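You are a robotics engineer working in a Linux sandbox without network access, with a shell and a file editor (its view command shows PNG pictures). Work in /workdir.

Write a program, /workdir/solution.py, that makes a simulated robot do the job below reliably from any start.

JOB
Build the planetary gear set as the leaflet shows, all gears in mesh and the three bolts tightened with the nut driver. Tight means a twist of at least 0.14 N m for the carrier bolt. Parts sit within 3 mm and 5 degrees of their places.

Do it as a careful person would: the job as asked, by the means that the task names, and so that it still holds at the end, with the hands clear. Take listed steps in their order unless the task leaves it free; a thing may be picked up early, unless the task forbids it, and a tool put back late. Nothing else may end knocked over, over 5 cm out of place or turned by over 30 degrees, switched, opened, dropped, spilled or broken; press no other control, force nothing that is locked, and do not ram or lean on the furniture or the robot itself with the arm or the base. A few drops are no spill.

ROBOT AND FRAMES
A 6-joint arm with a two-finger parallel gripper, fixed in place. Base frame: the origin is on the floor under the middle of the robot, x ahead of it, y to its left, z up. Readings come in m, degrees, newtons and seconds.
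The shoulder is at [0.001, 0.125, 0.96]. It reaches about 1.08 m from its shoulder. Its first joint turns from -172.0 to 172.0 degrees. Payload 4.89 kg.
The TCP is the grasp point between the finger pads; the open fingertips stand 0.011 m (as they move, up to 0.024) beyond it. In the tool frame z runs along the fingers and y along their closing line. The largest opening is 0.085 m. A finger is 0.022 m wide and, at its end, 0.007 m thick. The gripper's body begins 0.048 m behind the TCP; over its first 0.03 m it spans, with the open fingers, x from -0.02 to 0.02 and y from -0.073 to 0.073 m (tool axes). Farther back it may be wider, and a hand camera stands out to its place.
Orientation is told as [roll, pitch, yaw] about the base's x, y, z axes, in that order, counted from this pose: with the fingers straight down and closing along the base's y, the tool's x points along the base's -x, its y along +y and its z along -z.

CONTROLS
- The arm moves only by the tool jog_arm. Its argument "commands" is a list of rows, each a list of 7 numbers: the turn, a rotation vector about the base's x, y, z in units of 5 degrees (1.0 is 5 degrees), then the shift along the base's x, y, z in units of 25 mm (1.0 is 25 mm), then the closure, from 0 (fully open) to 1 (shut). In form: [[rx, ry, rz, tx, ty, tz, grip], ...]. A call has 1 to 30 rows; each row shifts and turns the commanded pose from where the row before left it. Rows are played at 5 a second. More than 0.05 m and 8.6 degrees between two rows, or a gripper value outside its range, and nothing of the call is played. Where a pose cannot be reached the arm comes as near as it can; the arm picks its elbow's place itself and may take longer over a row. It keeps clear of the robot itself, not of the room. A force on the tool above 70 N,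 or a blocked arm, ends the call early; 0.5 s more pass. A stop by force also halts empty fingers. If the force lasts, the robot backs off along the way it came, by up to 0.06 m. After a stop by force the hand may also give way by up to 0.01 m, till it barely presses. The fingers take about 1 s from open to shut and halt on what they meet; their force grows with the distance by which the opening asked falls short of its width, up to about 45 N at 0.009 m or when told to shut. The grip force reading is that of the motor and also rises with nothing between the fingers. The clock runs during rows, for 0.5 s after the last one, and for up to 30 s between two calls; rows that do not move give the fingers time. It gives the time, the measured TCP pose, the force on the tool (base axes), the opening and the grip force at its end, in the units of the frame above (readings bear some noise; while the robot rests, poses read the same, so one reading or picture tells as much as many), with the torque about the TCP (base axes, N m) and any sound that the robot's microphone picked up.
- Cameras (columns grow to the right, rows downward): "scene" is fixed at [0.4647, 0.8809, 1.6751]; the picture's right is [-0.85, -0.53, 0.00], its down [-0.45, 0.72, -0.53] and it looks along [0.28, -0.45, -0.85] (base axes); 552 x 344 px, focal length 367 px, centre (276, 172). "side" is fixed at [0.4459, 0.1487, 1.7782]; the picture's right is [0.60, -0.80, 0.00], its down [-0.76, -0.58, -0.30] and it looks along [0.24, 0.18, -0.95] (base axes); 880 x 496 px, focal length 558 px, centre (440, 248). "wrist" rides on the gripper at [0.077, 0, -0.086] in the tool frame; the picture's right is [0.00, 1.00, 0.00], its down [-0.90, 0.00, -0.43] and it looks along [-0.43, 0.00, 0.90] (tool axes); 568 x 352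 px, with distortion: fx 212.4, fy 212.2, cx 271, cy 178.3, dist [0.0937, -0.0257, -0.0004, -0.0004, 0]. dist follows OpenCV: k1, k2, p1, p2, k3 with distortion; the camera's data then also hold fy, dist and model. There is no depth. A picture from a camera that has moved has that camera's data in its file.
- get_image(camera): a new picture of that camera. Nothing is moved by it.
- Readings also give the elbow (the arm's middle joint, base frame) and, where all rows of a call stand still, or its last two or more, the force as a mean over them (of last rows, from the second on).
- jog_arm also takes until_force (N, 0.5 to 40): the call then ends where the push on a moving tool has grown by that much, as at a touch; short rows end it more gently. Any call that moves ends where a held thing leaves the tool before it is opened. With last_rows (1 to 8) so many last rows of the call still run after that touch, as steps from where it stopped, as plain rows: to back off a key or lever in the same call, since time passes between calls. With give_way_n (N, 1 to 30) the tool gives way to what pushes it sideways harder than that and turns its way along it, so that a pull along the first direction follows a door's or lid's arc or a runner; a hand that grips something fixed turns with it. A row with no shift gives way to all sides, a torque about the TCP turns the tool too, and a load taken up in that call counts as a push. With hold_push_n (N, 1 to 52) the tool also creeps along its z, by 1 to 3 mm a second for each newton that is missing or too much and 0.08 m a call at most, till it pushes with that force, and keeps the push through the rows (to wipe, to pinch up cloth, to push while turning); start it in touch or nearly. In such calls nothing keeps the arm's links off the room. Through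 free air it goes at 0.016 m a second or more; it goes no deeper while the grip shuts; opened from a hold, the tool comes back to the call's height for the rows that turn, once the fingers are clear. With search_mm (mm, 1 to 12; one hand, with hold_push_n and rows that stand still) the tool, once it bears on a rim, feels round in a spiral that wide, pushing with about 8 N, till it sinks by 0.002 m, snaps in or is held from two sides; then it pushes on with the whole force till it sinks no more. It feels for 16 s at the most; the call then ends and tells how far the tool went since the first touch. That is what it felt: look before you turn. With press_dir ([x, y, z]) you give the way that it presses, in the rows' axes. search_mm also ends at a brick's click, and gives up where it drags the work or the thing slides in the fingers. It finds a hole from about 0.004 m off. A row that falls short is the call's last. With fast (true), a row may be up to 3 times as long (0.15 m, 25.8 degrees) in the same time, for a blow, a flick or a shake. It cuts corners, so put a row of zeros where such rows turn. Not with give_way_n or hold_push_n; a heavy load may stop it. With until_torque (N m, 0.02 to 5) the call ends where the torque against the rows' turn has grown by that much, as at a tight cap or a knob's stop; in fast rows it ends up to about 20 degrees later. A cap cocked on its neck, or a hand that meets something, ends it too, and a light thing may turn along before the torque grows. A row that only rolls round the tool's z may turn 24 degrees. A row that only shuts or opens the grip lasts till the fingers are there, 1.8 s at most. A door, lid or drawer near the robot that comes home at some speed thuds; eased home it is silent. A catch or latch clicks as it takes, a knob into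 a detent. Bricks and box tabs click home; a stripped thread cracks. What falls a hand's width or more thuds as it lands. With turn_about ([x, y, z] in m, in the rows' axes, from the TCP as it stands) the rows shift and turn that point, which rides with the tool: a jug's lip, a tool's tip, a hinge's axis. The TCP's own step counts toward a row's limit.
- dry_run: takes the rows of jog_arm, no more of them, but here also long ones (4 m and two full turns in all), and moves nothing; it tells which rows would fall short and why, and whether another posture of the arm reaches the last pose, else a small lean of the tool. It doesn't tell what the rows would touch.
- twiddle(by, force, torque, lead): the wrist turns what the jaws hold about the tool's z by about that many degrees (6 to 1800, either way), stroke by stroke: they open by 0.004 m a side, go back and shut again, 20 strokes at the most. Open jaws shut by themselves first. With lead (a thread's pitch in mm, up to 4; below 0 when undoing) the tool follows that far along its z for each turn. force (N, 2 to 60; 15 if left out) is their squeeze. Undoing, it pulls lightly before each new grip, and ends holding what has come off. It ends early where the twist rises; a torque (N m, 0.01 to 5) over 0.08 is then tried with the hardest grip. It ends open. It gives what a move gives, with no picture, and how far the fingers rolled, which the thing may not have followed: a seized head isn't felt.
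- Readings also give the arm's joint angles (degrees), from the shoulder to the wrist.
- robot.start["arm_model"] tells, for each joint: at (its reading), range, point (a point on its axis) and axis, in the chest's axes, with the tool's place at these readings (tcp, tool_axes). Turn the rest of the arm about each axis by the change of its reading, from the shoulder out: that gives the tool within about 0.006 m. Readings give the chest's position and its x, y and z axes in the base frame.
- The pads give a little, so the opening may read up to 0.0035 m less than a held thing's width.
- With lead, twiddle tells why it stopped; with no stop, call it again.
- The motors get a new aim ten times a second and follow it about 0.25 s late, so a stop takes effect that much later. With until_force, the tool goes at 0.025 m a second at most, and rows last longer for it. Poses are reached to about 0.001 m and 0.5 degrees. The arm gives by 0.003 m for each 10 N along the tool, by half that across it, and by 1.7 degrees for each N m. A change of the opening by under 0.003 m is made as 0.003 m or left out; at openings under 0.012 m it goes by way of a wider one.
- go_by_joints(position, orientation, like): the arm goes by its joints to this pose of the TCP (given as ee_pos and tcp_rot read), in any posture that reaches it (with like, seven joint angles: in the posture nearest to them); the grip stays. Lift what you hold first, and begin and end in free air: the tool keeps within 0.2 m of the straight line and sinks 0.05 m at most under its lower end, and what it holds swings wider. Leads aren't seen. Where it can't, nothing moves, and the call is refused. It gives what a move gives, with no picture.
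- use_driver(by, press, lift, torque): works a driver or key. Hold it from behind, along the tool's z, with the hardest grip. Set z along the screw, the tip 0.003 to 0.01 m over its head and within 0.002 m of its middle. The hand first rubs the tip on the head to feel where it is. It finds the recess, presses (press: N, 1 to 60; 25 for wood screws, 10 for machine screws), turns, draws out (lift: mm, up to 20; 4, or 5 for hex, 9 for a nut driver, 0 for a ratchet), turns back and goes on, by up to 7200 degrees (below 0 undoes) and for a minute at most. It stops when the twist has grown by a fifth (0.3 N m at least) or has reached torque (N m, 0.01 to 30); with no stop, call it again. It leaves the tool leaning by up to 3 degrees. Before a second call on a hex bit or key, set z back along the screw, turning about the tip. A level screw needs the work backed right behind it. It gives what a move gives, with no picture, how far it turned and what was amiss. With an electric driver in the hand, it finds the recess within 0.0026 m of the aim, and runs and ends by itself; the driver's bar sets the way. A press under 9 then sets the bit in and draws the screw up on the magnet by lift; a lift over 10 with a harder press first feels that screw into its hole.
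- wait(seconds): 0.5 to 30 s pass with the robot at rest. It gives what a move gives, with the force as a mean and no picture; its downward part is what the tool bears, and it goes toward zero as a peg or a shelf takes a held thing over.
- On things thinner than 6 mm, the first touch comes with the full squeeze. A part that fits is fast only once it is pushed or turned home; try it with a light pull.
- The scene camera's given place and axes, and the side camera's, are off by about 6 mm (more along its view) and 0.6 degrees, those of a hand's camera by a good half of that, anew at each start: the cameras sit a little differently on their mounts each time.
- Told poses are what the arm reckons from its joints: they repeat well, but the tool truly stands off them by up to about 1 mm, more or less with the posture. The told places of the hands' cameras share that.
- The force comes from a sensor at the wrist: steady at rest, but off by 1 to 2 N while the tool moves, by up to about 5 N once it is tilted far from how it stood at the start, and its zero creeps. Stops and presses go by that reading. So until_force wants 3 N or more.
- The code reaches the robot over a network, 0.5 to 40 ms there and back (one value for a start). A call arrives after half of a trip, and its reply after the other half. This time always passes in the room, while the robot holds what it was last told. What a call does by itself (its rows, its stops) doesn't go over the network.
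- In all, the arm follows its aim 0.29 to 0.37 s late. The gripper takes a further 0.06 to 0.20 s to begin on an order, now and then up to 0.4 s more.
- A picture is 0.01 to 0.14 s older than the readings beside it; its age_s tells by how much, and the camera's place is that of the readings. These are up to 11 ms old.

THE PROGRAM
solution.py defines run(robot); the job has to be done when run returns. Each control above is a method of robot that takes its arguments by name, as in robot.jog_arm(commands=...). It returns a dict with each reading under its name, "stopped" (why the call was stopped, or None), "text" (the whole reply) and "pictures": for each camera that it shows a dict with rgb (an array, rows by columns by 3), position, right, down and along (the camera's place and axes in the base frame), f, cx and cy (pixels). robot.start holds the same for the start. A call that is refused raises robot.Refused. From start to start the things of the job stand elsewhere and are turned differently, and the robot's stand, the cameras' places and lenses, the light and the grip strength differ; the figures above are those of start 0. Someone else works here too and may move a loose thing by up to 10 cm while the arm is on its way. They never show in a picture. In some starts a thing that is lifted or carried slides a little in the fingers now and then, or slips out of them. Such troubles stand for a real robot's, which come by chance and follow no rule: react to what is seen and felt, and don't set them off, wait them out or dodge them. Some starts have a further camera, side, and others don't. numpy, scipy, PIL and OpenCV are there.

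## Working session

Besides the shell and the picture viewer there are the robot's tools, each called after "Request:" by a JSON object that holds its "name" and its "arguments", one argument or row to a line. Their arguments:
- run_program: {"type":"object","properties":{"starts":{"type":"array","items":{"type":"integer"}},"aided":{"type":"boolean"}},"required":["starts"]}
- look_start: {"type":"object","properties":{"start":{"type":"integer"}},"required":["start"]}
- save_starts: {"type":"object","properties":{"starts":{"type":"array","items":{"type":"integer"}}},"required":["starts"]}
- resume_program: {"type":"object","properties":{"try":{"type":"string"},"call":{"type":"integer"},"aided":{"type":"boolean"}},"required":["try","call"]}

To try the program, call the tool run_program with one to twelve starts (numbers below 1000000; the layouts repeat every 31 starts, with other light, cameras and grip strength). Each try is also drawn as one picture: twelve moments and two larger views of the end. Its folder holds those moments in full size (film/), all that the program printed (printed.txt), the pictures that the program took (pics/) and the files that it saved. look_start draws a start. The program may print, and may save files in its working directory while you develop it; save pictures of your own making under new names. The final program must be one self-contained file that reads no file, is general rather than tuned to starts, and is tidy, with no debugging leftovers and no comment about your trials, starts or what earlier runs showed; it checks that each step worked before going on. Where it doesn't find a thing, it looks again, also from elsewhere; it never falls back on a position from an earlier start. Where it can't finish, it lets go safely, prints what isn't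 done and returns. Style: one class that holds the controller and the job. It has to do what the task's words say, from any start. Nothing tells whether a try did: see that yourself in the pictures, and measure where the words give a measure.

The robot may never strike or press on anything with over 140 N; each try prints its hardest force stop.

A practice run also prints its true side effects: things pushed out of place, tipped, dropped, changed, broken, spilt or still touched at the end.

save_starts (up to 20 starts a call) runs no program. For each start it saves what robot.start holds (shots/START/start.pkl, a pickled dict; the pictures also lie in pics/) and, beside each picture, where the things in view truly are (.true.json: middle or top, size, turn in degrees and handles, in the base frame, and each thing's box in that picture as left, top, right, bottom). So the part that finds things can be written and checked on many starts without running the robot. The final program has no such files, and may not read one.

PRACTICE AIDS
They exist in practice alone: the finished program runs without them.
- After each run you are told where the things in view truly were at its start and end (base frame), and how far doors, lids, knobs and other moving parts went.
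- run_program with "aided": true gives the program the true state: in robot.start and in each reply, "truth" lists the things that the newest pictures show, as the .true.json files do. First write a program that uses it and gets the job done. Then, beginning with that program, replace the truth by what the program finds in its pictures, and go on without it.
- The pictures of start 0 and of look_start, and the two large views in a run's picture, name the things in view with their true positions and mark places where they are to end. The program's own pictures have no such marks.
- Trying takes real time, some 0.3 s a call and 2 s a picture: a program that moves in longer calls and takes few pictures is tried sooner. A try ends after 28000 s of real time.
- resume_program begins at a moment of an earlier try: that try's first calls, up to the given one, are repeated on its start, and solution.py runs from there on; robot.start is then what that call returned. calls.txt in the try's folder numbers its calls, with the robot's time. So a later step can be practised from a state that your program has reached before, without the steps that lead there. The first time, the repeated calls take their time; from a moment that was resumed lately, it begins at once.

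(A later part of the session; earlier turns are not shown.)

Request:
{"name": "run_program", "arguments": {
  "starts": [6,13,17,20,22,23,24,25],
  "aided": true
}}

```text
start 6: the program ran to its end; ended at 1589 s after 811 calls; force stops 0; side effects: none; picture: runs/029_start6/film.png
truly, at the start (base frame, m): planet carrier middle [0.573, -0.591, 0.757], turned 38.0 degrees; bronze thrust washer middle [0.721, -0.294, 0.759], turned -135.0 degrees; bronze thrust washer middle [0.687, -0.328, 0.759], turned -135.0 degrees; bronze thrust washer middle [0.654, -0.362, 0.759], turned -135.0 degrees; bronze thrust washer middle [0.62, -0.396, 0.759], turned -135.0 degrees; needle bearing middle [0.738, -0.463, 0.749], turned 11.0 degrees; planet gear middle [0.31, -0.538, 0.749], turned 45.0 degrees; needle bearing middle [0.593, -0.226, 0.749], turned 150.0 degrees; planet gear middle [0.509, -0.4, 0.749], turned -175.0 degrees; needle bearing middle [0.701, -0.444, 0.749], turned -140.0 degrees; planet gear middle [0.141, -0.713, 0.749], turned -139.0 degrees; sun gear middle [0.417, -0.531, 0.768], turned -52.0 degrees; ring gear middle [0.429, -0.72, 0.756], turned -22.0 degrees; carrier plate middle [0.882, -0.442, 0.75], turned 146.0 degrees; thrust bearing middle [0.304, -0.629, 0.745], turned 154.0 degrees; carrier bolt middle [0.653, -0.5, 0.747], turned -121.0 degrees
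truly, at the end (base frame, m): planet carrier middle [0.573, -0.592, 0.757], turned 38.0 degrees; bronze thrust washer middle [0.578, -0.632, 0.751], turned -178.0 degrees; bronze thrust washer middle [0.535, -0.576, 0.751], turned 163.0 degrees; bronze thrust washer middle [0.605, -0.566, 0.751], turned -136.0 degrees; bronze thrust washer middle [0.573, -0.591, 0.751], turned 163.0 degrees; needle bearing middle [0.579, -0.632, 0.761], turned -5.0 degrees; planet gear middle [0.605, -0.566, 0.761], turned -33.0 degrees; needle bearing middle [0.605, -0.566, 0.761], turned 120.0 degrees; planet gear middle [0.535, -0.576, 0.761], turned 110.0 degrees; needle bearing middle [0.535, -0.576, 0.761], turned -152.0 degrees; planet gear middle [0.578, -0.632, 0.761], turned -81.0 degrees; sun gear middle [0.573, -0.592, 0.78], turned -42.0 degrees; ring gear middle [0.572, -0.591, 0.766], turned -21.0 degrees; carrier plate middle [0.573, -0.592, 0.781], turned 158.0 degrees; thrust bearing middle [0.572, -0.592, 0.796], turned 177.0 degrees; carrier bolt middle [0.567, -0.55, 0.773], turned 39.0 degrees
The gear set is built and its bolts are tight.

start 13: the program ran to its end; ended at 1291 s after 659 calls; force stops 0; side effects: none; picture: runs/029_start13/film.png
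truly, at the start (base frame, m): planet carrier middle [0.848, 0.143, 0.757], turned -169.0 degrees; bronze thrust washer middle [0.71, 0.409, 0.759], turned -88.0 degrees; bronze thrust washer middle [0.712, 0.361, 0.759], turned -88.0 degrees; bronze thrust washer middle [0.713, 0.313, 0.759], turned -88.0 degrees; bronze thrust washer middle [0.715, 0.265, 0.759], turned -88.0 degrees; needle bearing middle [0.814, 0.404, 0.749], turned -49.0 degrees; planet gear middle [0.658, 0.002, 0.749], turned -101.0 degrees; needle bearing middle [0.574, 0.236, 0.749], turned 113.0 degrees; planet gear middle [0.603, -0.126, 0.749], turned -137.0 degrees; needle bearing middle [0.589, 0.289, 0.749], turned -43.0 degrees; planet gear middle [0.626, -0.34, 0.749], turned 8.0 degrees; sun gear middle [0.766, -0.013, 0.768], turned 55.0 degrees; ring gear middle [0.833, -0.148, 0.756], turned -85.0 degrees; carrier plate middle [0.9, 0.306, 0.75], turned -80.0 degrees; thrust bearing middle [0.731, -0.298, 0.745], turned -112.0 degrees; carrier bolt middle [0.872, 0.401, 0.747], turned 33.0 degrees
truly, at the end (base frame, m): planet carrier middle [0.849, 0.143, 0.757], turned -169.0 degrees; bronze thrust washer middle [0.876, 0.111, 0.751], turned -166.0 degrees; bronze thrust washer middle [0.808, 0.135, 0.751], turned -105.0 degrees; bronze thrust washer middle [0.862, 0.181, 0.751], turned -93.0 degrees; bronze thrust washer middle [0.849, 0.142, 0.751], turned -57.0 degrees; needle bearing middle [0.875, 0.111, 0.761], turned -94.0 degrees; planet gear middle [0.809, 0.135, 0.761], turned -26.0 degrees; needle bearing middle [0.862, 0.181, 0.761], turned 132.0 degrees; planet gear middle [0.862, 0.181, 0.761], turned -169.0 degrees; needle bearing middle [0.809, 0.134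, 0.761], turned -77.0 degrees; planet gear middle [0.876, 0.112, 0.761], turned 46.0 degrees; sun gear middle [0.849, 0.142, 0.78], turned 71.0 degrees; ring gear middle [0.848, 0.142, 0.766], turned -87.0 degrees; carrier plate middle [0.849, 0.142, 0.781], turned -49.0 degrees; thrust bearing middle [0.849, 0.142, 0.796], turned -56.0 degrees; carrier bolt middle [0.89, 0.15, 0.773], turned 174.0 degrees
The gear set is built and its bolts are tight.

start 17: the program ran to its end; ended at 1505 s after 773 calls; force stops 0; side effects: none; picture: runs/029_start17/film.png
truly, at the start (base frame, m): planet carrier middle [0.688, 0.382, 0.757], turned -89.0 degrees; bronze thrust washer middle [0.637, 0.732, 0.759], turned -83.0 degrees; bronze thrust washer middle [0.643, 0.684, 0.759], turned -83.0 degrees; bronze thrust washer middle [0.649, 0.636, 0.759], turned -83.0 degrees; bronze thrust washer middle [0.655, 0.589, 0.759], turned -83.0 degrees; needle bearing middle [0.754, 0.596, 0.749], turned -26.0 degrees; planet gear middle [0.599, 0.256, 0.749], turned 16.0 degrees; needle bearing middle [0.666, 0.517, 0.749], turned -178.0 degrees; planet gear middle [0.592, 0.126, 0.749], turned 100.0 degrees; needle bearing middle [0.508, 0.644, 0.749], turned -66.0 degrees; planet gear middle [0.55, 0.478, 0.749], turned -38.0 degrees; sun gear middle [0.783, 0.541, 0.768], turned -97.0 degrees; ring gear middle [0.798, 0.187, 0.756], turned 164.0 degrees; carrier plate middle [0.802, 0.707, 0.75], turned 119.0 degrees; thrust bearing middle [0.746, 0.003, 0.745], turned -107.0 degrees; carrier bolt middle [0.873, 0.421, 0.747], turned 33.0 degrees
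truly, at the end (base frame, m): planet carrier middle [0.689, 0.382, 0.757], turned -89.0 degrees; bronze thrust washer middle [0.689, 0.34, 0.751], turned -13.0 degrees; bronze thrust washer middle [0.653, 0.402, 0.751], turned -155.0 degrees; bronze thrust washer middle [0.724, 0.403, 0.751], turned -144.0 degrees; bronze thrust washer middle [0.688, 0.383, 0.751], turned -146.0 degrees; needle bearing middle [0.689, 0.341, 0.761], turned -46.0 degrees; planet gear middle [0.653, 0.403, 0.761], turned 80.0 degrees; needle bearing middle [0.653, 0.402, 0.761], turned -176.0 degrees; planet gear middle [0.724, 0.403, 0.761], turned 174.0 degrees; needle bearing middle [0.724, 0.403, 0.761], turned -75.0 degrees; planet gear middle [0.689, 0.341, 0.761], turned 7.0 degrees; sun gear middle [0.689, 0.382, 0.78], turned -110.0 degrees; ring gear middle [0.689, 0.382, 0.766], turned 151.0 degrees; carrier plate middle [0.689, 0.382, 0.781], turned 151.0 degrees; thrust bearing middle [0.689, 0.382, 0.796], turned -61.0 degrees; carrier bolt middle [0.725, 0.361, 0.773], turned 133.0 degrees
The gear set is built and its bolts are tight.

start 20: the program ran to its end; ended at 1331 s after 662 calls; force stops 0; side effects: none; picture: runs/029_start20/film.png
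truly, at the start (base frame, m): planet carrier middle [0.799, 0.274, 0.757], turned -14.0 degrees; bronze thrust washer middle [0.662, 0.57, 0.759], turned -95.0 degrees; bronze thrust washer middle [0.658, 0.522, 0.759], turned -95.0 degrees; bronze thrust washer middle [0.654, 0.474, 0.759], turned -95.0 degrees; bronze thrust washer middle [0.65, 0.426, 0.759], turned -95.0 degrees; needle bearing middle [0.914, 0.47, 0.749], turned 125.0 degrees; planet gear middle [0.745, -0.07, 0.749], turned 169.0 degrees; needle bearing middle [0.521, 0.314, 0.749], turned 6.0 degrees; planet gear middle [0.59, 0.022, 0.749], turned 12.0 degrees; needle bearing middle [0.876, 0.623, 0.749], turned 72.0 degrees; planet gear middle [0.624, 0.24, 0.749], turned -139.0 degrees; sun gear middle [0.521, 0.574, 0.768], turned 176.0 degrees; ring gear middle [0.834, 0.082, 0.756], turned -76.0 degrees; carrier plate middle [0.795, 0.462, 0.75], turned 65.0 degrees; thrust bearing middle [0.657, -0.103, 0.745], turned -156.0 degrees; carrier bolt middle [0.795, 0.637, 0.747], turned 34.0 degrees
truly, at the end (base frame, m): planet carrier middle [0.8, 0.274, 0.757], turned -13.0 degrees; bronze thrust washer middle [0.839, 0.265, 0.751], turned -129.0 degrees; bronze thrust washer middle [0.771, 0.244, 0.751], turned -125.0 degrees; bronze thrust washer middle [0.788, 0.314, 0.751], turned -59.0 degrees; bronze thrust washer middle [0.799, 0.275, 0.751], turned -129.0 degrees; needle bearing middle [0.771, 0.245, 0.761], turned 123.0 degrees; planet gear middle [0.839, 0.265, 0.761], turned -133.0 degrees; needle bearing middle [0.787, 0.314, 0.761], turned -12.0 degrees; planet gear middle [0.788, 0.314, 0.761], turned 59.0 degrees; needle bearing middle [0.84, 0.265, 0.761],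 turned 56.0 degrees; planet gear middle [0.771, 0.245, 0.761], turned 179.0 degrees; sun gear middle [0.8, 0.274, 0.78], turned 146.0 degrees; ring gear middle [0.8, 0.274, 0.766], turned -51.0 degrees; carrier plate middle [0.8, 0.274, 0.781], turned 106.0 degrees; thrust bearing middle [0.8, 0.273, 0.796], turned -125.0 degrees; carrier bolt middle [0.829, 0.305, 0.773], turned -148.0 degrees
The gear set is built and its bolts are tight.

start 22: the program ran to its end; ended at 1484 s after 749 calls; force stops 0; side effects: none; picture: runs/029_start22/film.png
truly, at the start (base frame, m): planet carrier middle [0.629, 0.367, 0.757], turned -90.0 degrees; bronze thrust washer middle [0.64, 0.713, 0.759], turned -87.0 degrees; bronze thrust washer middle [0.643, 0.665, 0.759], turned -87.0 degrees; bronze thrust washer middle [0.645, 0.617, 0.759], turned -87.0 degrees; bronze thrust washer middle [0.647, 0.569, 0.759], turned -87.0 degrees; needle bearing middle [0.74, 0.528, 0.749], turned 53.0 degrees; planet gear middle [0.562, 0.24, 0.749], turned -45.0 degrees; needle bearing middle [0.576, 0.497, 0.749], turned 94.0 degrees; planet gear middle [0.508, 0.313, 0.749], turned 168.0 degrees; needle bearing middle [0.461, 0.502, 0.749], turned 138.0 degrees; planet gear middle [0.498, 0.064, 0.749], turned -13.0 degrees; sun gear middle [0.487, 0.636, 0.768], turned -6.0 degrees; ring gear middle [0.748, 0.195, 0.756], turned 104.0 degrees; carrier plate middle [0.751, 0.733, 0.75], turned 85.0 degrees; thrust bearing middle [0.622, -0.035, 0.745], turned -145.0 degrees; carrier bolt middle [0.696, 0.486, 0.747], turned 157.0 degrees
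truly, at the end (base frame, m): planet carrier middle [0.629, 0.368, 0.757], turned -91.0 degrees; bronze thrust washer middle [0.629, 0.327, 0.751], turned -68.0 degrees; bronze thrust washer middle [0.594, 0.389, 0.751], turned -147.0 degrees; bronze thrust washer middle [0.665, 0.388, 0.751], turned -147.0 degrees; bronze thrust washer middle [0.63, 0.368, 0.751], turned -85.0 degrees; needle bearing middle [0.629, 0.327, 0.761], turned 76.0 degrees; planet gear middle [0.629, 0.327, 0.761], turned -45.0 degrees; needle bearing middle [0.594, 0.39, 0.761], turned 104.0 degrees; planet gear middle [0.594, 0.389, 0.761], turned 101.0 degrees; needle bearing middle [0.665, 0.388, 0.761], turned 142.0 degrees; planet gear middle [0.666, 0.388, 0.761], turned 5.0 degrees; sun gear middle [0.629, 0.369, 0.78], turned -31.0 degrees; ring gear middle [0.629, 0.369, 0.766], turned 96.0 degrees; carrier plate middle [0.629, 0.368, 0.781], turned 149.0 degrees; thrust bearing middle [0.629, 0.368, 0.796], turned -96.0 degrees; carrier bolt middle [0.593, 0.348, 0.773], turned -163.0 degrees
The gear set is built and its bolts are tight.

start 23: the program ran to its end; ended at 2117 s after 1077 calls; force stops 0; side effects: none; picture: runs/029_start23/film.png
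truly, at the start (base frame, m): planet carrier middle [0.692, 0.286, 0.757], turned 81.0 degrees; bronze thrust washer middle [0.613, 0.611, 0.759], turned -91.0 degrees; bronze thrust washer middle [0.613, 0.563, 0.759], turned -91.0 degrees; bronze thrust washer middle [0.612, 0.515, 0.759], turned -91.0 degrees; bronze thrust washer middle [0.611, 0.467, 0.759], turned -91.0 degrees; needle bearing middle [0.474, 0.613, 0.749], turned -58.0 degrees; planet gear middle [0.509, 0.086, 0.749], turned -172.0 degrees; needle bearing middle [0.776, 0.463, 0.749], turned -152.0 degrees; planet gear middle [0.537, -0.052, 0.749], turned 104.0 degrees; needle bearing middle [0.708, 0.522, 0.749], turned -132.0 degrees; planet gear middle [0.56, 0.241, 0.749], turned -36.0 degrees; sun gear middle [0.716, 0.416, 0.768], turned 87.0 degrees; ring gear middle [0.713, 0.105, 0.756], turned -102.0 degrees; carrier plate middle [0.804, 0.602, 0.75], turned 85.0 degrees; thrust bearing middle [0.714, -0.038, 0.745], turned -106.0 degrees; carrier bolt middle [0.475, 0.527, 0.747], turned 64.0 degrees
truly, at the end (base frame, m): planet carrier middle [0.692, 0.286, 0.757], turned 81.0 degrees; bronze thrust washer middle [0.723, 0.26, 0.751], turned -157.0 degrees; bronze thrust washer middle [0.653, 0.271, 0.751], turned -92.0 degrees; bronze thrust washer middle [0.698, 0.327, 0.751], turned -88.0 degrees; bronze thrust washer middle [0.691, 0.286, 0.751], turned -95.0 degrees; needle bearing middle [0.698, 0.327, 0.761], turned -63.0 degrees; planet gear middle [0.698, 0.326, 0.761], turned -160.0 degrees; needle bearing middle [0.724, 0.26, 0.761], turned 158.0 degrees; planet gear middle [0.653, 0.271, 0.761], turned 130.0 degrees; needle bearing middle [0.653, 0.271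, 0.761], turned -171.0 degrees; planet gear middle [0.724, 0.26, 0.761], turned -39.0 degrees; sun gear middle [0.691, 0.286, 0.78], turned 81.0 degrees; ring gear middle [0.692, 0.286, 0.766], turned -77.0 degrees; carrier plate middle [0.692, 0.286, 0.781], turned 80.0 degrees; thrust bearing middle [0.691, 0.286, 0.796], turned -66.0 degrees; carrier bolt middle [0.659, 0.312, 0.773], turned 115.0 degrees
The gear set is built and its bolts are tight.

start 24: the program ran to its end; ended at 1205 s after 628 calls; force stops 0; side effects: none; picture: runs/029_start24/film.png
truly, at the start (base frame, m): planet carrier middle [0.634, 0.395, 0.757], turned 180.0 degrees; bronze thrust washer middle [0.624, 0.701, 0.759], turned -93.0 degrees; bronze thrust washer middle [0.622, 0.653, 0.759], turned -93.0 degrees; bronze thrust washer middle [0.62, 0.605, 0.759], turned -93.0 degrees; bronze thrust washer middle [0.618, 0.557, 0.759], turned -93.0 degrees; needle bearing middle [0.47, 0.598, 0.749], turned -178.0 degrees; planet gear middle [0.619, 0.046, 0.749], turned -38.0 degrees; needle bearing middle [0.489, 0.486, 0.749], turned -65.0 degrees; planet gear middle [0.494, 0.209, 0.749], turned 60.0 degrees; needle bearing middle [0.786, 0.476, 0.749], turned -128.0 degrees; planet gear middle [0.516, 0.306, 0.749], turned -114.0 degrees; sun gear middle [0.762, 0.558, 0.768], turned 124.0 degrees; ring gear middle [0.736, 0.204, 0.756], turned -144.0 degrees; carrier plate middle [0.759, 0.677, 0.75], turned -97.0 degrees; thrust bearing middle [0.522, -0.008, 0.745], turned -91.0 degrees; carrier bolt middle [0.484, 0.417, 0.747], turned 87.0 degrees
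truly, at the end (base frame, m): planet carrier middle [0.635, 0.395, 0.757], turned 179.0 degrees; bronze thrust washer middle [0.655, 0.359, 0.751], turned 180.0 degrees; bronze thrust washer middle [0.593, 0.395, 0.751], turned -118.0 degrees; bronze thrust washer middle [0.655, 0.431, 0.751], turned -104.0 degrees; bronze thrust washer middle [0.634, 0.395, 0.751], turned -115.0 degrees; needle bearing middle [0.593, 0.396, 0.761], turned 151.0 degrees; planet gear middle [0.655, 0.36, 0.761], turned 108.0 degrees; needle bearing middle [0.655, 0.431, 0.761], turned -75.0 degrees; planet gear middle [0.656, 0.431, 0.761], turned 34.0 degrees; needle bearing middle [0.655, 0.359, 0.761], turned -135.0 degrees; planet gear middle [0.593, 0.396, 0.761], turned -83.0 degrees; sun gear middle [0.635, 0.396, 0.78], turned 119.0 degrees; ring gear middle [0.635, 0.395, 0.766], turned -83.0 degrees; carrier plate middle [0.635, 0.395, 0.781], turned -61.0 degrees; thrust bearing middle [0.635, 0.395, 0.796], turned -57.0 degrees; carrier bolt middle [0.614, 0.432, 0.773], turned -78.0 degrees
The gear set is built and its bolts are tight.

start 25: the program ran to its end; ended at 1275 s after 620 calls; force stops 0; side effects: none; picture: runs/029_start25/film.png
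truly, at the start (base frame, m): planet carrier middle [0.755, 0.235, 0.757], turned -90.0 degrees; bronze thrust washer middle [0.692, 0.569, 0.759], turned -94.0 degrees; bronze thrust washer middle [0.689, 0.521, 0.759], turned -94.0 degrees; bronze thrust washer middle [0.686, 0.473, 0.759], turned -94.0 degrees; bronze thrust washer middle [0.683, 0.425, 0.759], turned -94.0 degrees; needle bearing middle [0.851, 0.385, 0.749], turned 127.0 degrees; planet gear middle [0.926, 0.059, 0.749], turned -50.0 degrees; needle bearing middle [0.816, 0.631, 0.749], turned -169.0 degrees; planet gear middle [0.651, -0.061, 0.749], turned -116.0 degrees; needle bearing middle [0.814, 0.339, 0.749], turned -102.0 degrees; planet gear middle [0.73, 0.348, 0.749], turned 15.0 degrees; sun gear middle [0.891, 0.192, 0.768], turned 94.0 degrees; ring gear middle [0.705, 0.061, 0.756], turned -85.0 degrees; carrier plate middle [0.822, 0.489, 0.75], turned -179.0 degrees; thrust bearing middle [0.62, 0.205, 0.745], turned -150.0 degrees; carrier bolt middle [0.804, 0.597, 0.747], turned -169.0 degrees
truly, at the end (base frame, m): planet carrier middle [0.756, 0.235, 0.757], turned -90.0 degrees; bronze thrust washer middle [0.755, 0.194, 0.751], turned 143.0 degrees; bronze thrust washer middle [0.72, 0.256, 0.751], turned -146.0 degrees; bronze thrust washer middle [0.791, 0.255, 0.751], turned -141.0 degrees; bronze thrust washer middle [0.755, 0.234, 0.751], turned -147.0 degrees; needle bearing middle [0.72, 0.255, 0.761], turned 103.0 degrees; planet gear middle [0.755, 0.193, 0.761], turned -19.0 degrees; needle bearing middle [0.755, 0.193, 0.761], turned -179.0 degrees; planet gear middle [0.791, 0.255, 0.761], turned -138.0 degrees; needle bearing middle [0.791, 0.255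, 0.761], turned -117.0 degrees; planet gear middle [0.72, 0.255, 0.761], turned -17.0 degrees; sun gear middle [0.756, 0.235, 0.78], turned 89.0 degrees; ring gear middle [0.755, 0.234, 0.766], turned -38.0 degrees; carrier plate middle [0.756, 0.234, 0.781], turned 149.0 degrees; thrust bearing middle [0.756, 0.234, 0.796], turned -165.0 degrees; carrier bolt middle [0.756, 0.277, 0.773], turned -101.0 degrees
The gear set is built and its bolts are tight.
```

```bash
cd /workdir && for d in runs/029_*; do echo "== $d"; grep 'TROUBLE\|^END' $d/log.txt | cut -c1-220; done; cat runs/029_start23/printed.txt | tail -5
```

```text
== runs/029_start13
END real 2926s cpu 141s mem 350
== runs/029_start17
TROUBLE #399 RuntimeError('the fingers missed the bolt') in ['fit', 'bring_to_seat', 'take', 'pick', 'pick']
TROUBLE #623 RuntimeError('the nut driver has shifted in the fingers') in ['tighten']
END real 3046s cpu 189s mem 350
== runs/029_start20
END real 2905s cpu 153s mem 361
== runs/029_start22
TROUBLE #142 RuntimeError('the needle bearing is not where it was seen') in ['fit', 'bring_to_seat', 'take', 'approach', 'measure', 'measure']
TROUBLE #533 RuntimeError('the nut driver has shifted in the fingers') in ['tighten']
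END real 3164s cpu 204s mem 355
== runs/029_start23
TROUBLE #152 RuntimeError('the fingers missed the needle bearing') in ['fit', 'bring_to_seat', 'take', 'pick', 'pick']
TROUBLE #394 RuntimeError('the bolt slipped out of the fingers') in ['fit', 'bring_to_seat', 'take', 'put_down', 'stand_in_rack', 'views_over', 'look_from', 'travel', 'follow', 'play']
TROUBLE #556 RuntimeError('there is no bolt in sight that the fingers can take') in ['fit', 'bring_to_seat', 'take']
TROUBLE #594 RuntimeError('there is no bolt in sight that the fingers can take') in ['fit', 'bring_to_seat', 'take']
TROUBLE #629 RuntimeError('there is no bolt in sight that the fingers can take') in ['fit', 'bring_to_seat', 'take']
TROUBLE #666 RuntimeError('there is no bolt in sight that the fingers can take') in ['fit', 'bring_to_seat', 'take']
TROUBLE #710 RuntimeError('the bolt is not where it was seen') in ['fit', 'bring_to_seat', 'take', 'approach', 'measure', 'measure']
TROUBLE #749 RuntimeError('there is no bolt in sight that the fingers can take') in ['fit', 'bring_to_seat', 'take']
TROUBLE #816 RuntimeError('the fingers met something beside the bolt') in ['fit', 'bring_to_seat', 'take', 'pick', 'pick']
END real 3761s cpu 400s mem 387
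== runs/029_start24
END real 2692s cpu 138s mem 358
== runs/029_start25
END real 2748s cpu 144s mem 341
== runs/029_start6
TROUBLE #132 RuntimeError('the fingers missed the needle bearing') in ['fit', 'bring_to_seat', 'take', 'pick', 'pick']
TROUBLE #611 RuntimeError('the nut driver has shifted in the fingers') in ['tighten']
TROUBLE #701 RuntimeError('the nut driver has shifted in the fingers') in ['tighten']
END real 3245s cpu 239s mem 400
The gear set is built and its bolts are tight.
```

View /workdir/runs/029_start23/film.png

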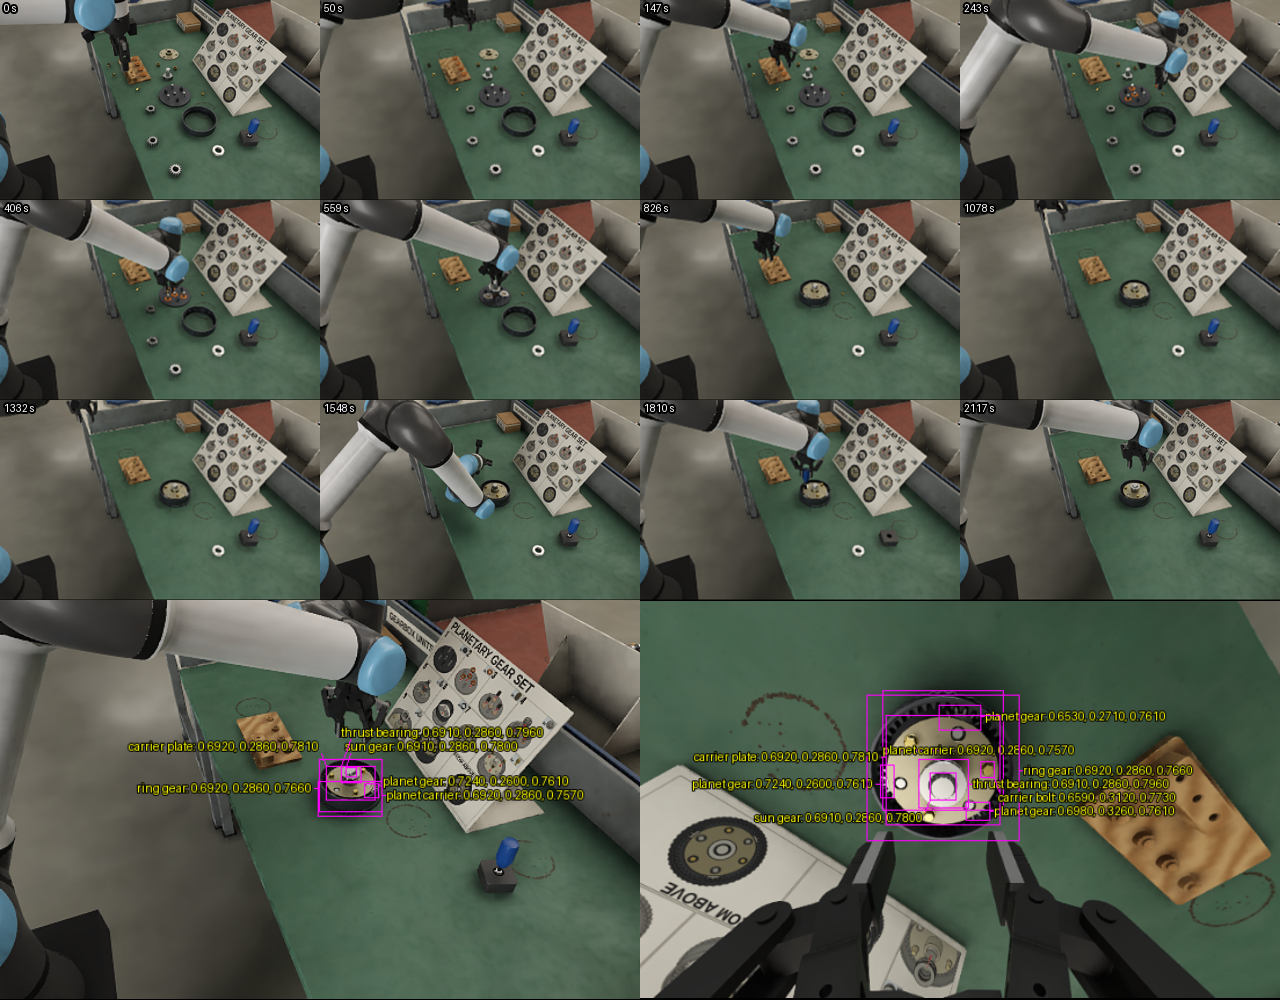

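```bash
cd /workdir && grep -v '^   #' runs/029_start23/log.txt | awk '/TROUBLE #394/{f=1} f' | head -75 | cut -c1-420
```

```text
TROUBLE #394 RuntimeError('the bolt slipped out of the fingers') in ['fit', 'bring_to_seat', 'take', 'put_down', 'stand_in_rack', 'views_over', 'look_from', 'travel', 'follow', 'play']
TRUTH [('t carrier', [691, 286, 757], 0), ('st washer', [723, 260, 751], 0), ('st washer', [653, 271, 751], 0), ('st washer', [697, 327, 751], 0), ('st washer', [691, 286, 751], 0), ('e bearing', [697, 327, 761], 0), ('e bearing', [724, 260, 761], 0), ('anet gear', [653, 271, 761], 0), ('e bearing', [653, 271, 761], 0), ('anet gear', [724, 260, 761], 0), ('sun gear', [691, 286, 780], 0), ('ring gear', [691, 286, 766]
STOCK #433 17 views; wooden block 0.86 [585 538 754] L0; carrier 0.72 [691 285 757] L0; nut driver 0.79 [845 -38 824] L0; driver's stand 0.37 [843 -38 753] L0; thrust bearing 0.92 [713 -39 745] L0; bolt 0.57 [816 251 746] L82; bolt 0.53 [475 526 747] L80; bolt 0.32 [533 459 751] L89; bolt 0.28 [533 491 753] L83; bolt 0.26 [889 -31 746] L80
MEASURE #440 bolt 0.60 [475.02 526.45 744.92] moved [ 0.45  0.17 -2.2 ] lean 78.9 spin 62.1 TRUE d=[ 0.02 -0.55 -2.08] tilt 90 
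PICK #440 bolt raise cost 119.2 [484.8  545.85 766.43  63.24  46.     0.  ] 22
GRIP #446 bolt [10.03  0.03 37.19] change [ 4.    0.09 -4.74] [-0.23 16.46 -0.  ] score 0.78 TRUE d=[0.35 0.34 0.81] tilt 91 
GRIP #450 bolt [10.03  0.03 37.19] change [0. 0. 0.] [0. 0. 0.] score 0.69 TRUE d=[-1.31 -1.51 -0.54] tilt 5 
MEASURE #450 wooden block 0.78 [583.79 538.07 753.71] moved [-0.98  0.18  0.06] lean 0.0 spin -90.7 
INSERT #452 bolt lowerings 1 left 0.5
MEASURE #459 bolt 0.65 [556.16 522.16 764.71] moved [1.58 1.73 0.  ] lean 0.0 spin 49.3 TRUE d=[ 0.16 -0.84 -1.29] tilt 0 
PICK #459 bolt fit cost 0.1 [556.16 522.16 794.74  49.3    0.     0.  ] 22
GRIP #468 bolt [ 0.35 -0.08 43.39] change [0. 0. 0.] [0. 0. 0.] score 0.42 TRUE d=[ 0.02 -1.21 -0.69] tilt 0 
MEASURE #468 carrier 0.75 [691.3  285.1  756.71] moved [0.26 0.17 0.21] lean 0.0 spin 80.4 TRUE d=[ 0.3  -0.9  -0.29] tilt 0 dyaw -0.6
INSERT #471 bolt lowerings 1 left 0.0
SITS #474 bolt True 0.43 gap 0.4 
CONFIRM #474 bolt 13 TRUE d=[ 0.35  0.39 -0.29] tilt 0  real 1217s
CK 474
MEASURE #479 bolt 0.69 [816.32 251.5  745.33] moved [ 0.3   0.61 -0.58] lean 84.2 spin -141.5 TRUE d=[157.32 -60.5  -32.67] tilt 0 
MEASURE #484 bolt 0.69 [815.5  251.39 745.35] moved [-0.82 -0.1   0.03] lean 84.6 spin -144.1 TRUE d=[156.5  -60.61 -32.65] tilt 0 
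MEASURE #489 bolt 0.68 [816.22 251.69 745.51] moved [0.72 0.29 0.16] lean 86.9 spin -152.2 TRUE d=[157.22 -60.31 -32.49] tilt 0 
PICK #489 bolt raise cost 122.9 [ 801.    231.27  762.27 -126.71   60.      0.  ] 16
GRIP #495 bolt [ 2.85  0.95 41.73] change [-0.92  1.05 -0.79] [-2.96 -1.09  0.17] score 0.70 TRUE d=[156.07 -60.88 -18.16] tilt 0 
GRIP #500 bolt [ 2.85  0.95 41.73] change [0. 0. 0.] [0. 0. 0.] score 0.65 TRUE d=[-40.96 -44.43  41.22] tilt 0 
MEASURE #500 wooden block 0.84 [583.99 538.01 753.71] moved [ 0.2  -0.07  0.  ] lean 0.0 spin -90.7 
INSERT #534 bolt lowerings 11 left -1.4
MEASURE #541 bolt 0.61 [554.51 520.25 764.71] moved [-0.27 -0.1   0.  ] lean 0.0 spin 49.3 TRUE d=[-40.49 -44.75   2.71] tilt 0 
PICK #541 bolt fit cost 0.1 [554.51 520.25 794.74  49.32   0.     0.  ] 22
GRIP #550 bolt [ 0.53 -0.04 43.19] change [0. 0. 0.] [0. 0. 0.] score 0.52 TRUE d=[ 24.67 -67.9   34.71] tilt 0 
MEASURE #550 carrier 0.71 [691.04 285.65 756.71] moved [-0.29  0.49  0.  ] lean 0.0 spin 81.1 TRUE d=[ 0.04 -0.35 -0.29] tilt 0 dyaw 0.1
INSERT #553 bolt lowerings 1 left -0.3
SITS #556 bolt True 0.59 gap 1.3 
CONFIRM #556 bolt 14 TRUE d=[ 25.14 -68.42  -0.29] tilt 0  real 1474s
CK 556
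TROUBLE #556 RuntimeError('there is no bolt in sight that the fingers can take') in ['fit', 'bring_to_seat', 'take']
TRUTH [('t carrier', [691, 286, 757], 0), ('st washer', [723, 260, 751], 0), ('st washer', [653, 271, 751], 0), ('st washer', [697, 327, 751], 0), ('st washer', [691, 286, 751], 0), ('e bearing', [697, 327, 761], 0), ('anet gear', [697, 327, 761], 0), ('e bearing', [724, 260, 761], 0), ('anet gear', [652, 271, 761], 0), ('e bearing', [653, 271, 761], 0), ('anet gear', [724, 260, 761], 0), ('sun gear', [691, 286, 780]
STOCK #594 17 views; wooden block 0.85 [584 538 754] L0; carrier 0.62 [691 285 757] L0; nut driver 0.80 [845 -38 824] L0; driver's stand 0.40 [843 -37 752] L0; thrust bearing 0.92 [713 -39 745] L0; bolt 0.31 [532 458 751] L83; bolt 0.25 [533 504 755] L110
TROUBLE #594 RuntimeError('there is no bolt in sight that the fingers can take') in ['fit', 'bring_to_seat', 'take']
TRUTH [('t carrier', [691, 286, 757], 0), ('st washer', [723, 260, 751], 0), ('st washer', [653, 271, 751], 0), ('st washer', [697, 327, 751], 0), ('st washer', [691, 286, 751], 0), ('e bearing', [697, 327, 761], 0), ('e bearing', [724, 260, 761], 0), ('anet gear', [652, 271, 761], 0), ('e bearing', [653, 271, 761], 0), ('anet gear', [724, 260, 761], 0), ('sun gear', [691, 286, 780], 0), ('ring gear', [691, 286, 766]
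STOCK #629 15 views; wooden block 0.85 [584 538 754] L0; carrier 0.59 [691 285 756] L0; nut driver 0.79 [844 -38 824] L0; driver's stand 0.38 [843 -38 752] L0; thrust bearing 0.92 [713 -39 744] L0; bolt 0.38 [531 461 751] L82; bolt 0.33 [890 -30 745] L76; bolt 0.28 [534 502 757] L109
TROUBLE #629 RuntimeError('there is no bolt in sight that the fingers can take') in ['fit', 'bring_to_seat', 'take']
TRUTH [('t carrier', [691, 286, 757], 0), ('st washer', [723, 260, 751], 0), ('st washer', [653, 271, 751], 0), ('st washer', [697, 327, 751], 0), ('st washer', [691, 286, 751], 0), ('e bearing', [697, 327, 761], 0), ('e bearing', [724, 260, 761], 0), ('anet gear', [652, 271, 761], 0), ('e bearing', [653, 271, 761], 0), ('anet gear', [724, 260, 761], 0), ('sun gear', [691, 286, 780], 0), ('ring gear', [691, 286, 766]
STOCK #666 16 views; wooden block 0.86 [584 538 754] L0; carrier 0.61 [691 285 756] L0; nut driver 0.79 [845 -37 824] L0; driver's stand 0.40 [843 -37 753] L0; thrust bearing 0.91 [713 -39 745] L0; bolt 0.39 [533 454 753] L76; bolt 0.23 [890 -31 745] L73
TROUBLE #666 RuntimeError('there is no bolt in sight that the fingers can take') in ['fit', 'bring_to_seat', 'take']
TRUTH [('t carrier', [691, 286, 757], 0), ('st washer', [723, 260, 751], 0), ('st washer', [653, 271, 751], 0), ('st washer', [697, 327, 751], 0), ('st washer', [691, 286, 751], 0), ('e bearing', [697, 327, 761], 0), ('e bearing', [724, 260, 761], 0), ('anet gear', [652, 271, 761], 0), ('e bearing', [653, 271, 761], 0), ('anet gear', [724, 260, 761], 0), ('sun gear', [691, 286, 780], 0), ('ring gear', [691, 286, 766]
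STOCK #705 17 views; wooden block 0.84 [584 538 754] L0; carrier 0.60 [691 285 756] L0; nut driver 0.79 [845 -38 824] L0; driver's stand 0.41 [844 -38 752] L0; thrust bearing 0.91 [713 -39 745] L0; bolt 0.34 [884 -25 746] L74; bolt 0.30 [532 449 760] L180; bolt 0.24 [597 564 762] L180
TROUBLE #710 RuntimeError('the bolt is not where it was seen') in ['fit', 'bring_to_seat', 'take', 'approach', 'measure', 'measure']
TRUTH [('t carrier', [691, 286, 757], 0), ('st washer', [723, 260, 751], 0), ('st washer', [653, 271, 751], 0), ('st washer', [697, 327, 751], 0), ('st washer', [691, 286, 751], 0), ('e bearing', [697, 327, 761], 0), ('e bearing', [724, 260, 761], 0), ('anet gear', [652, 271, 761], 0), ('e bearing', [653, 271, 761], 0), ('anet gear', [724, 260, 761], 0), ('sun gear', [691, 286, 780], 0), ('ring gear', [691, 286, 766]
STOCK #749 17 views; wooden block 0.85 [584 538 754] L0; carrier 0.61 [691 285 756] L0; nut driver 0.79 [845 -37 824] L0; driver's stand 0.39 [843 -38 752] L0; thrust bearing 0.93 [713 -39 745] L0; bolt 0.32 [531 459 751] L85; bolt 0.25 [1104  108  742] L98; bolt 0.24 [532 498 754] L75
TROUBLE #749 RuntimeError('there is no bolt in sight that the fingers can take') in ['fit', 'bring_to_seat', 'take']
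TRUTH [('t carrier', [691, 286, 757], 0), ('st washer', [723, 260, 751], 0), ('st washer', [653, 271, 751], 0), ('st washer', [697, 327, 751], 0), ('st washer', [691, 286, 751], 0), ('e bearing', [697, 327, 761], 0), ('e bearing', [724, 260, 761], 0), ('anet gear', [652, 271, 761], 0), ('e bearing', [653, 271, 761], 0), ('anet gear', [724, 260, 761], 0), ('sun gear', [691, 286, 780], 0), ('ring gear', [691, 286, 766]
STOCK #788 17 views; wooden block 0.85 [584 538 754] L0; carrier 0.63 [691 285 757] L0; nut driver 0.79 [845 -38 824] L0; driver's stand 0.39 [843 -37 752] L0; thrust bearing 0.92 [713 -39 744] L0; bolt 0.32 [532 457 751] L86; bolt 0.23 [595 565 762] L180
MEASURE #793 bolt 0.31 [596.3  561.78 760.71] moved [ 0.83 -3.22 -0.84] lean 180.0 spin 180.0 TRUE d=[ 1.3  -3.22 -1.29] tilt 0 
PICK #793 bolt move cost 227.9 [597.07 561.78 775.28   0.    15.     0.  ] 22
MEASURE #807 bolt 0.67 [720.93 499.3  744.53] moved [  0.93  -0.7  -11.62] lean 74.5 spin -136.1 TRUE d=[-0.07 -0.7  -1.47] tilt 76 
MEASURE #812 bolt 0.71 [720.88 498.52 745.68] moved [-0.06 -0.78  1.15] lean 70.8 spin -134.8 TRUE d=[-0.12 -1.48 -0.32] tilt 76 
PICK #812 bolt raise cost 108.3 [ 706.33  478.5   766.12 -125.99   60.      0.  ] 22
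ODD #815 {'the forearm leant on something, up to 27 N': ''}
ODD #816 {'the forearm leant on something, up to 27 N': ''}
TROUBLE #816 RuntimeError('the fingers met something beside the bolt') in ['fit', 'bring_to_seat', 'take', 'pick', 'pick']
TRUTH [('t carrier', [691, 286, 757], 0), ('st washer', [723, 260, 751], 0), ('st washer', [653, 271, 751], 0), ('st washer', [697, 327, 751], 0), ('st washer', [691, 286, 751], 0), ('e bearing', [697, 327, 761], 0), ('e bearing', [724, 260, 761], 0), ('anet gear', [652, 271, 761], 0), ('e bearing', [653, 271, 761], 0), ('anet gear', [724, 260, 761], 0), ('sun gear', [691, 286, 780], 0), ('ring gear', [691, 286, 766]
STOCK #850 15 views; wooden block 0.84 [584 538 754] L0; carrier 0.60 [691 285 756] L0; nut driver 0.78 [844 -37 825] L0; driver's stand 0.37 [844 -38 752] L0; thrust bearing 0.92 [713 -39 745] L0; bolt 0.62 [721 498 746] L68; bolt 0.37 [531 461 752] L78; bolt 0.24 [531 492 754] L78
MEASURE #855 bolt 0.71 [720.95 498.6  745.76] moved [-0.09  0.14  0.24] lean 70.4 spin -134.4 TRUE d=[-0.05 -1.4  -0.24] tilt 76 
PICK #855 bolt raise cost 108.2 [ 706.58  478.49  766.28 -125.54   60.      0.  ] 22
ODD #858 {'the forearm leant on something, up to 10 N': ''}
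ODD #859 {'the forearm leant on something, up to 13 N': ''}
ODD #860 {'the forearm leant on something, up to 14 N': ''}
GRIP #861 bolt [-1.92 -0.97 42.54] change [ 3.13 -0.94 -2.  ] [2.13 9.76 0.08] score 0.74 TRUE d=[-1.13 -1.85  0.86] tilt 86 
GRIP #865 bolt [-1.92 -0.97 42.54] change [0. 0. 0.] [0. 0. 0.] score 0.68 TRUE d=[-1.07 -1.17  1.39] tilt 5 
MEASURE #865 wooden block 0.84 [583.23 538.47 753.71] moved [-0.32  0.72 -0.06] lean 0.0 spin -90.6 
INSERT #867 bolt lowerings 1 left -1.6
MEASURE #874 bolt 0.59 [555.25 521.76 764.71] moved [1.2  0.99 0.  ] lean 0.0 spin 39.4 TRUE d=[ 0.25 -0.24 -1.29] tilt 0 
PICK #874 bolt fit cost 0.1 [555.25 521.76 794.74  51.41   0.     0.  ] 22
GRIP #883 bolt [ 0.38  0.08 42.49] change [0. 0. 0.] [0. 0. 0.] score 0.36 TRUE d=[ 71.37 -12.96  34.21] tilt 0 
MEASURE #883 carrier 0.68 [691.03 285.48 756.71] moved [0.07 0.36 0.36] lean 0.0 spin 80.3 TRUE d=[ 0.03 -0.52 -0.29] tilt 0 dyaw -0.7
INSERT #885 bolt lowerings 1 left -0.1
```

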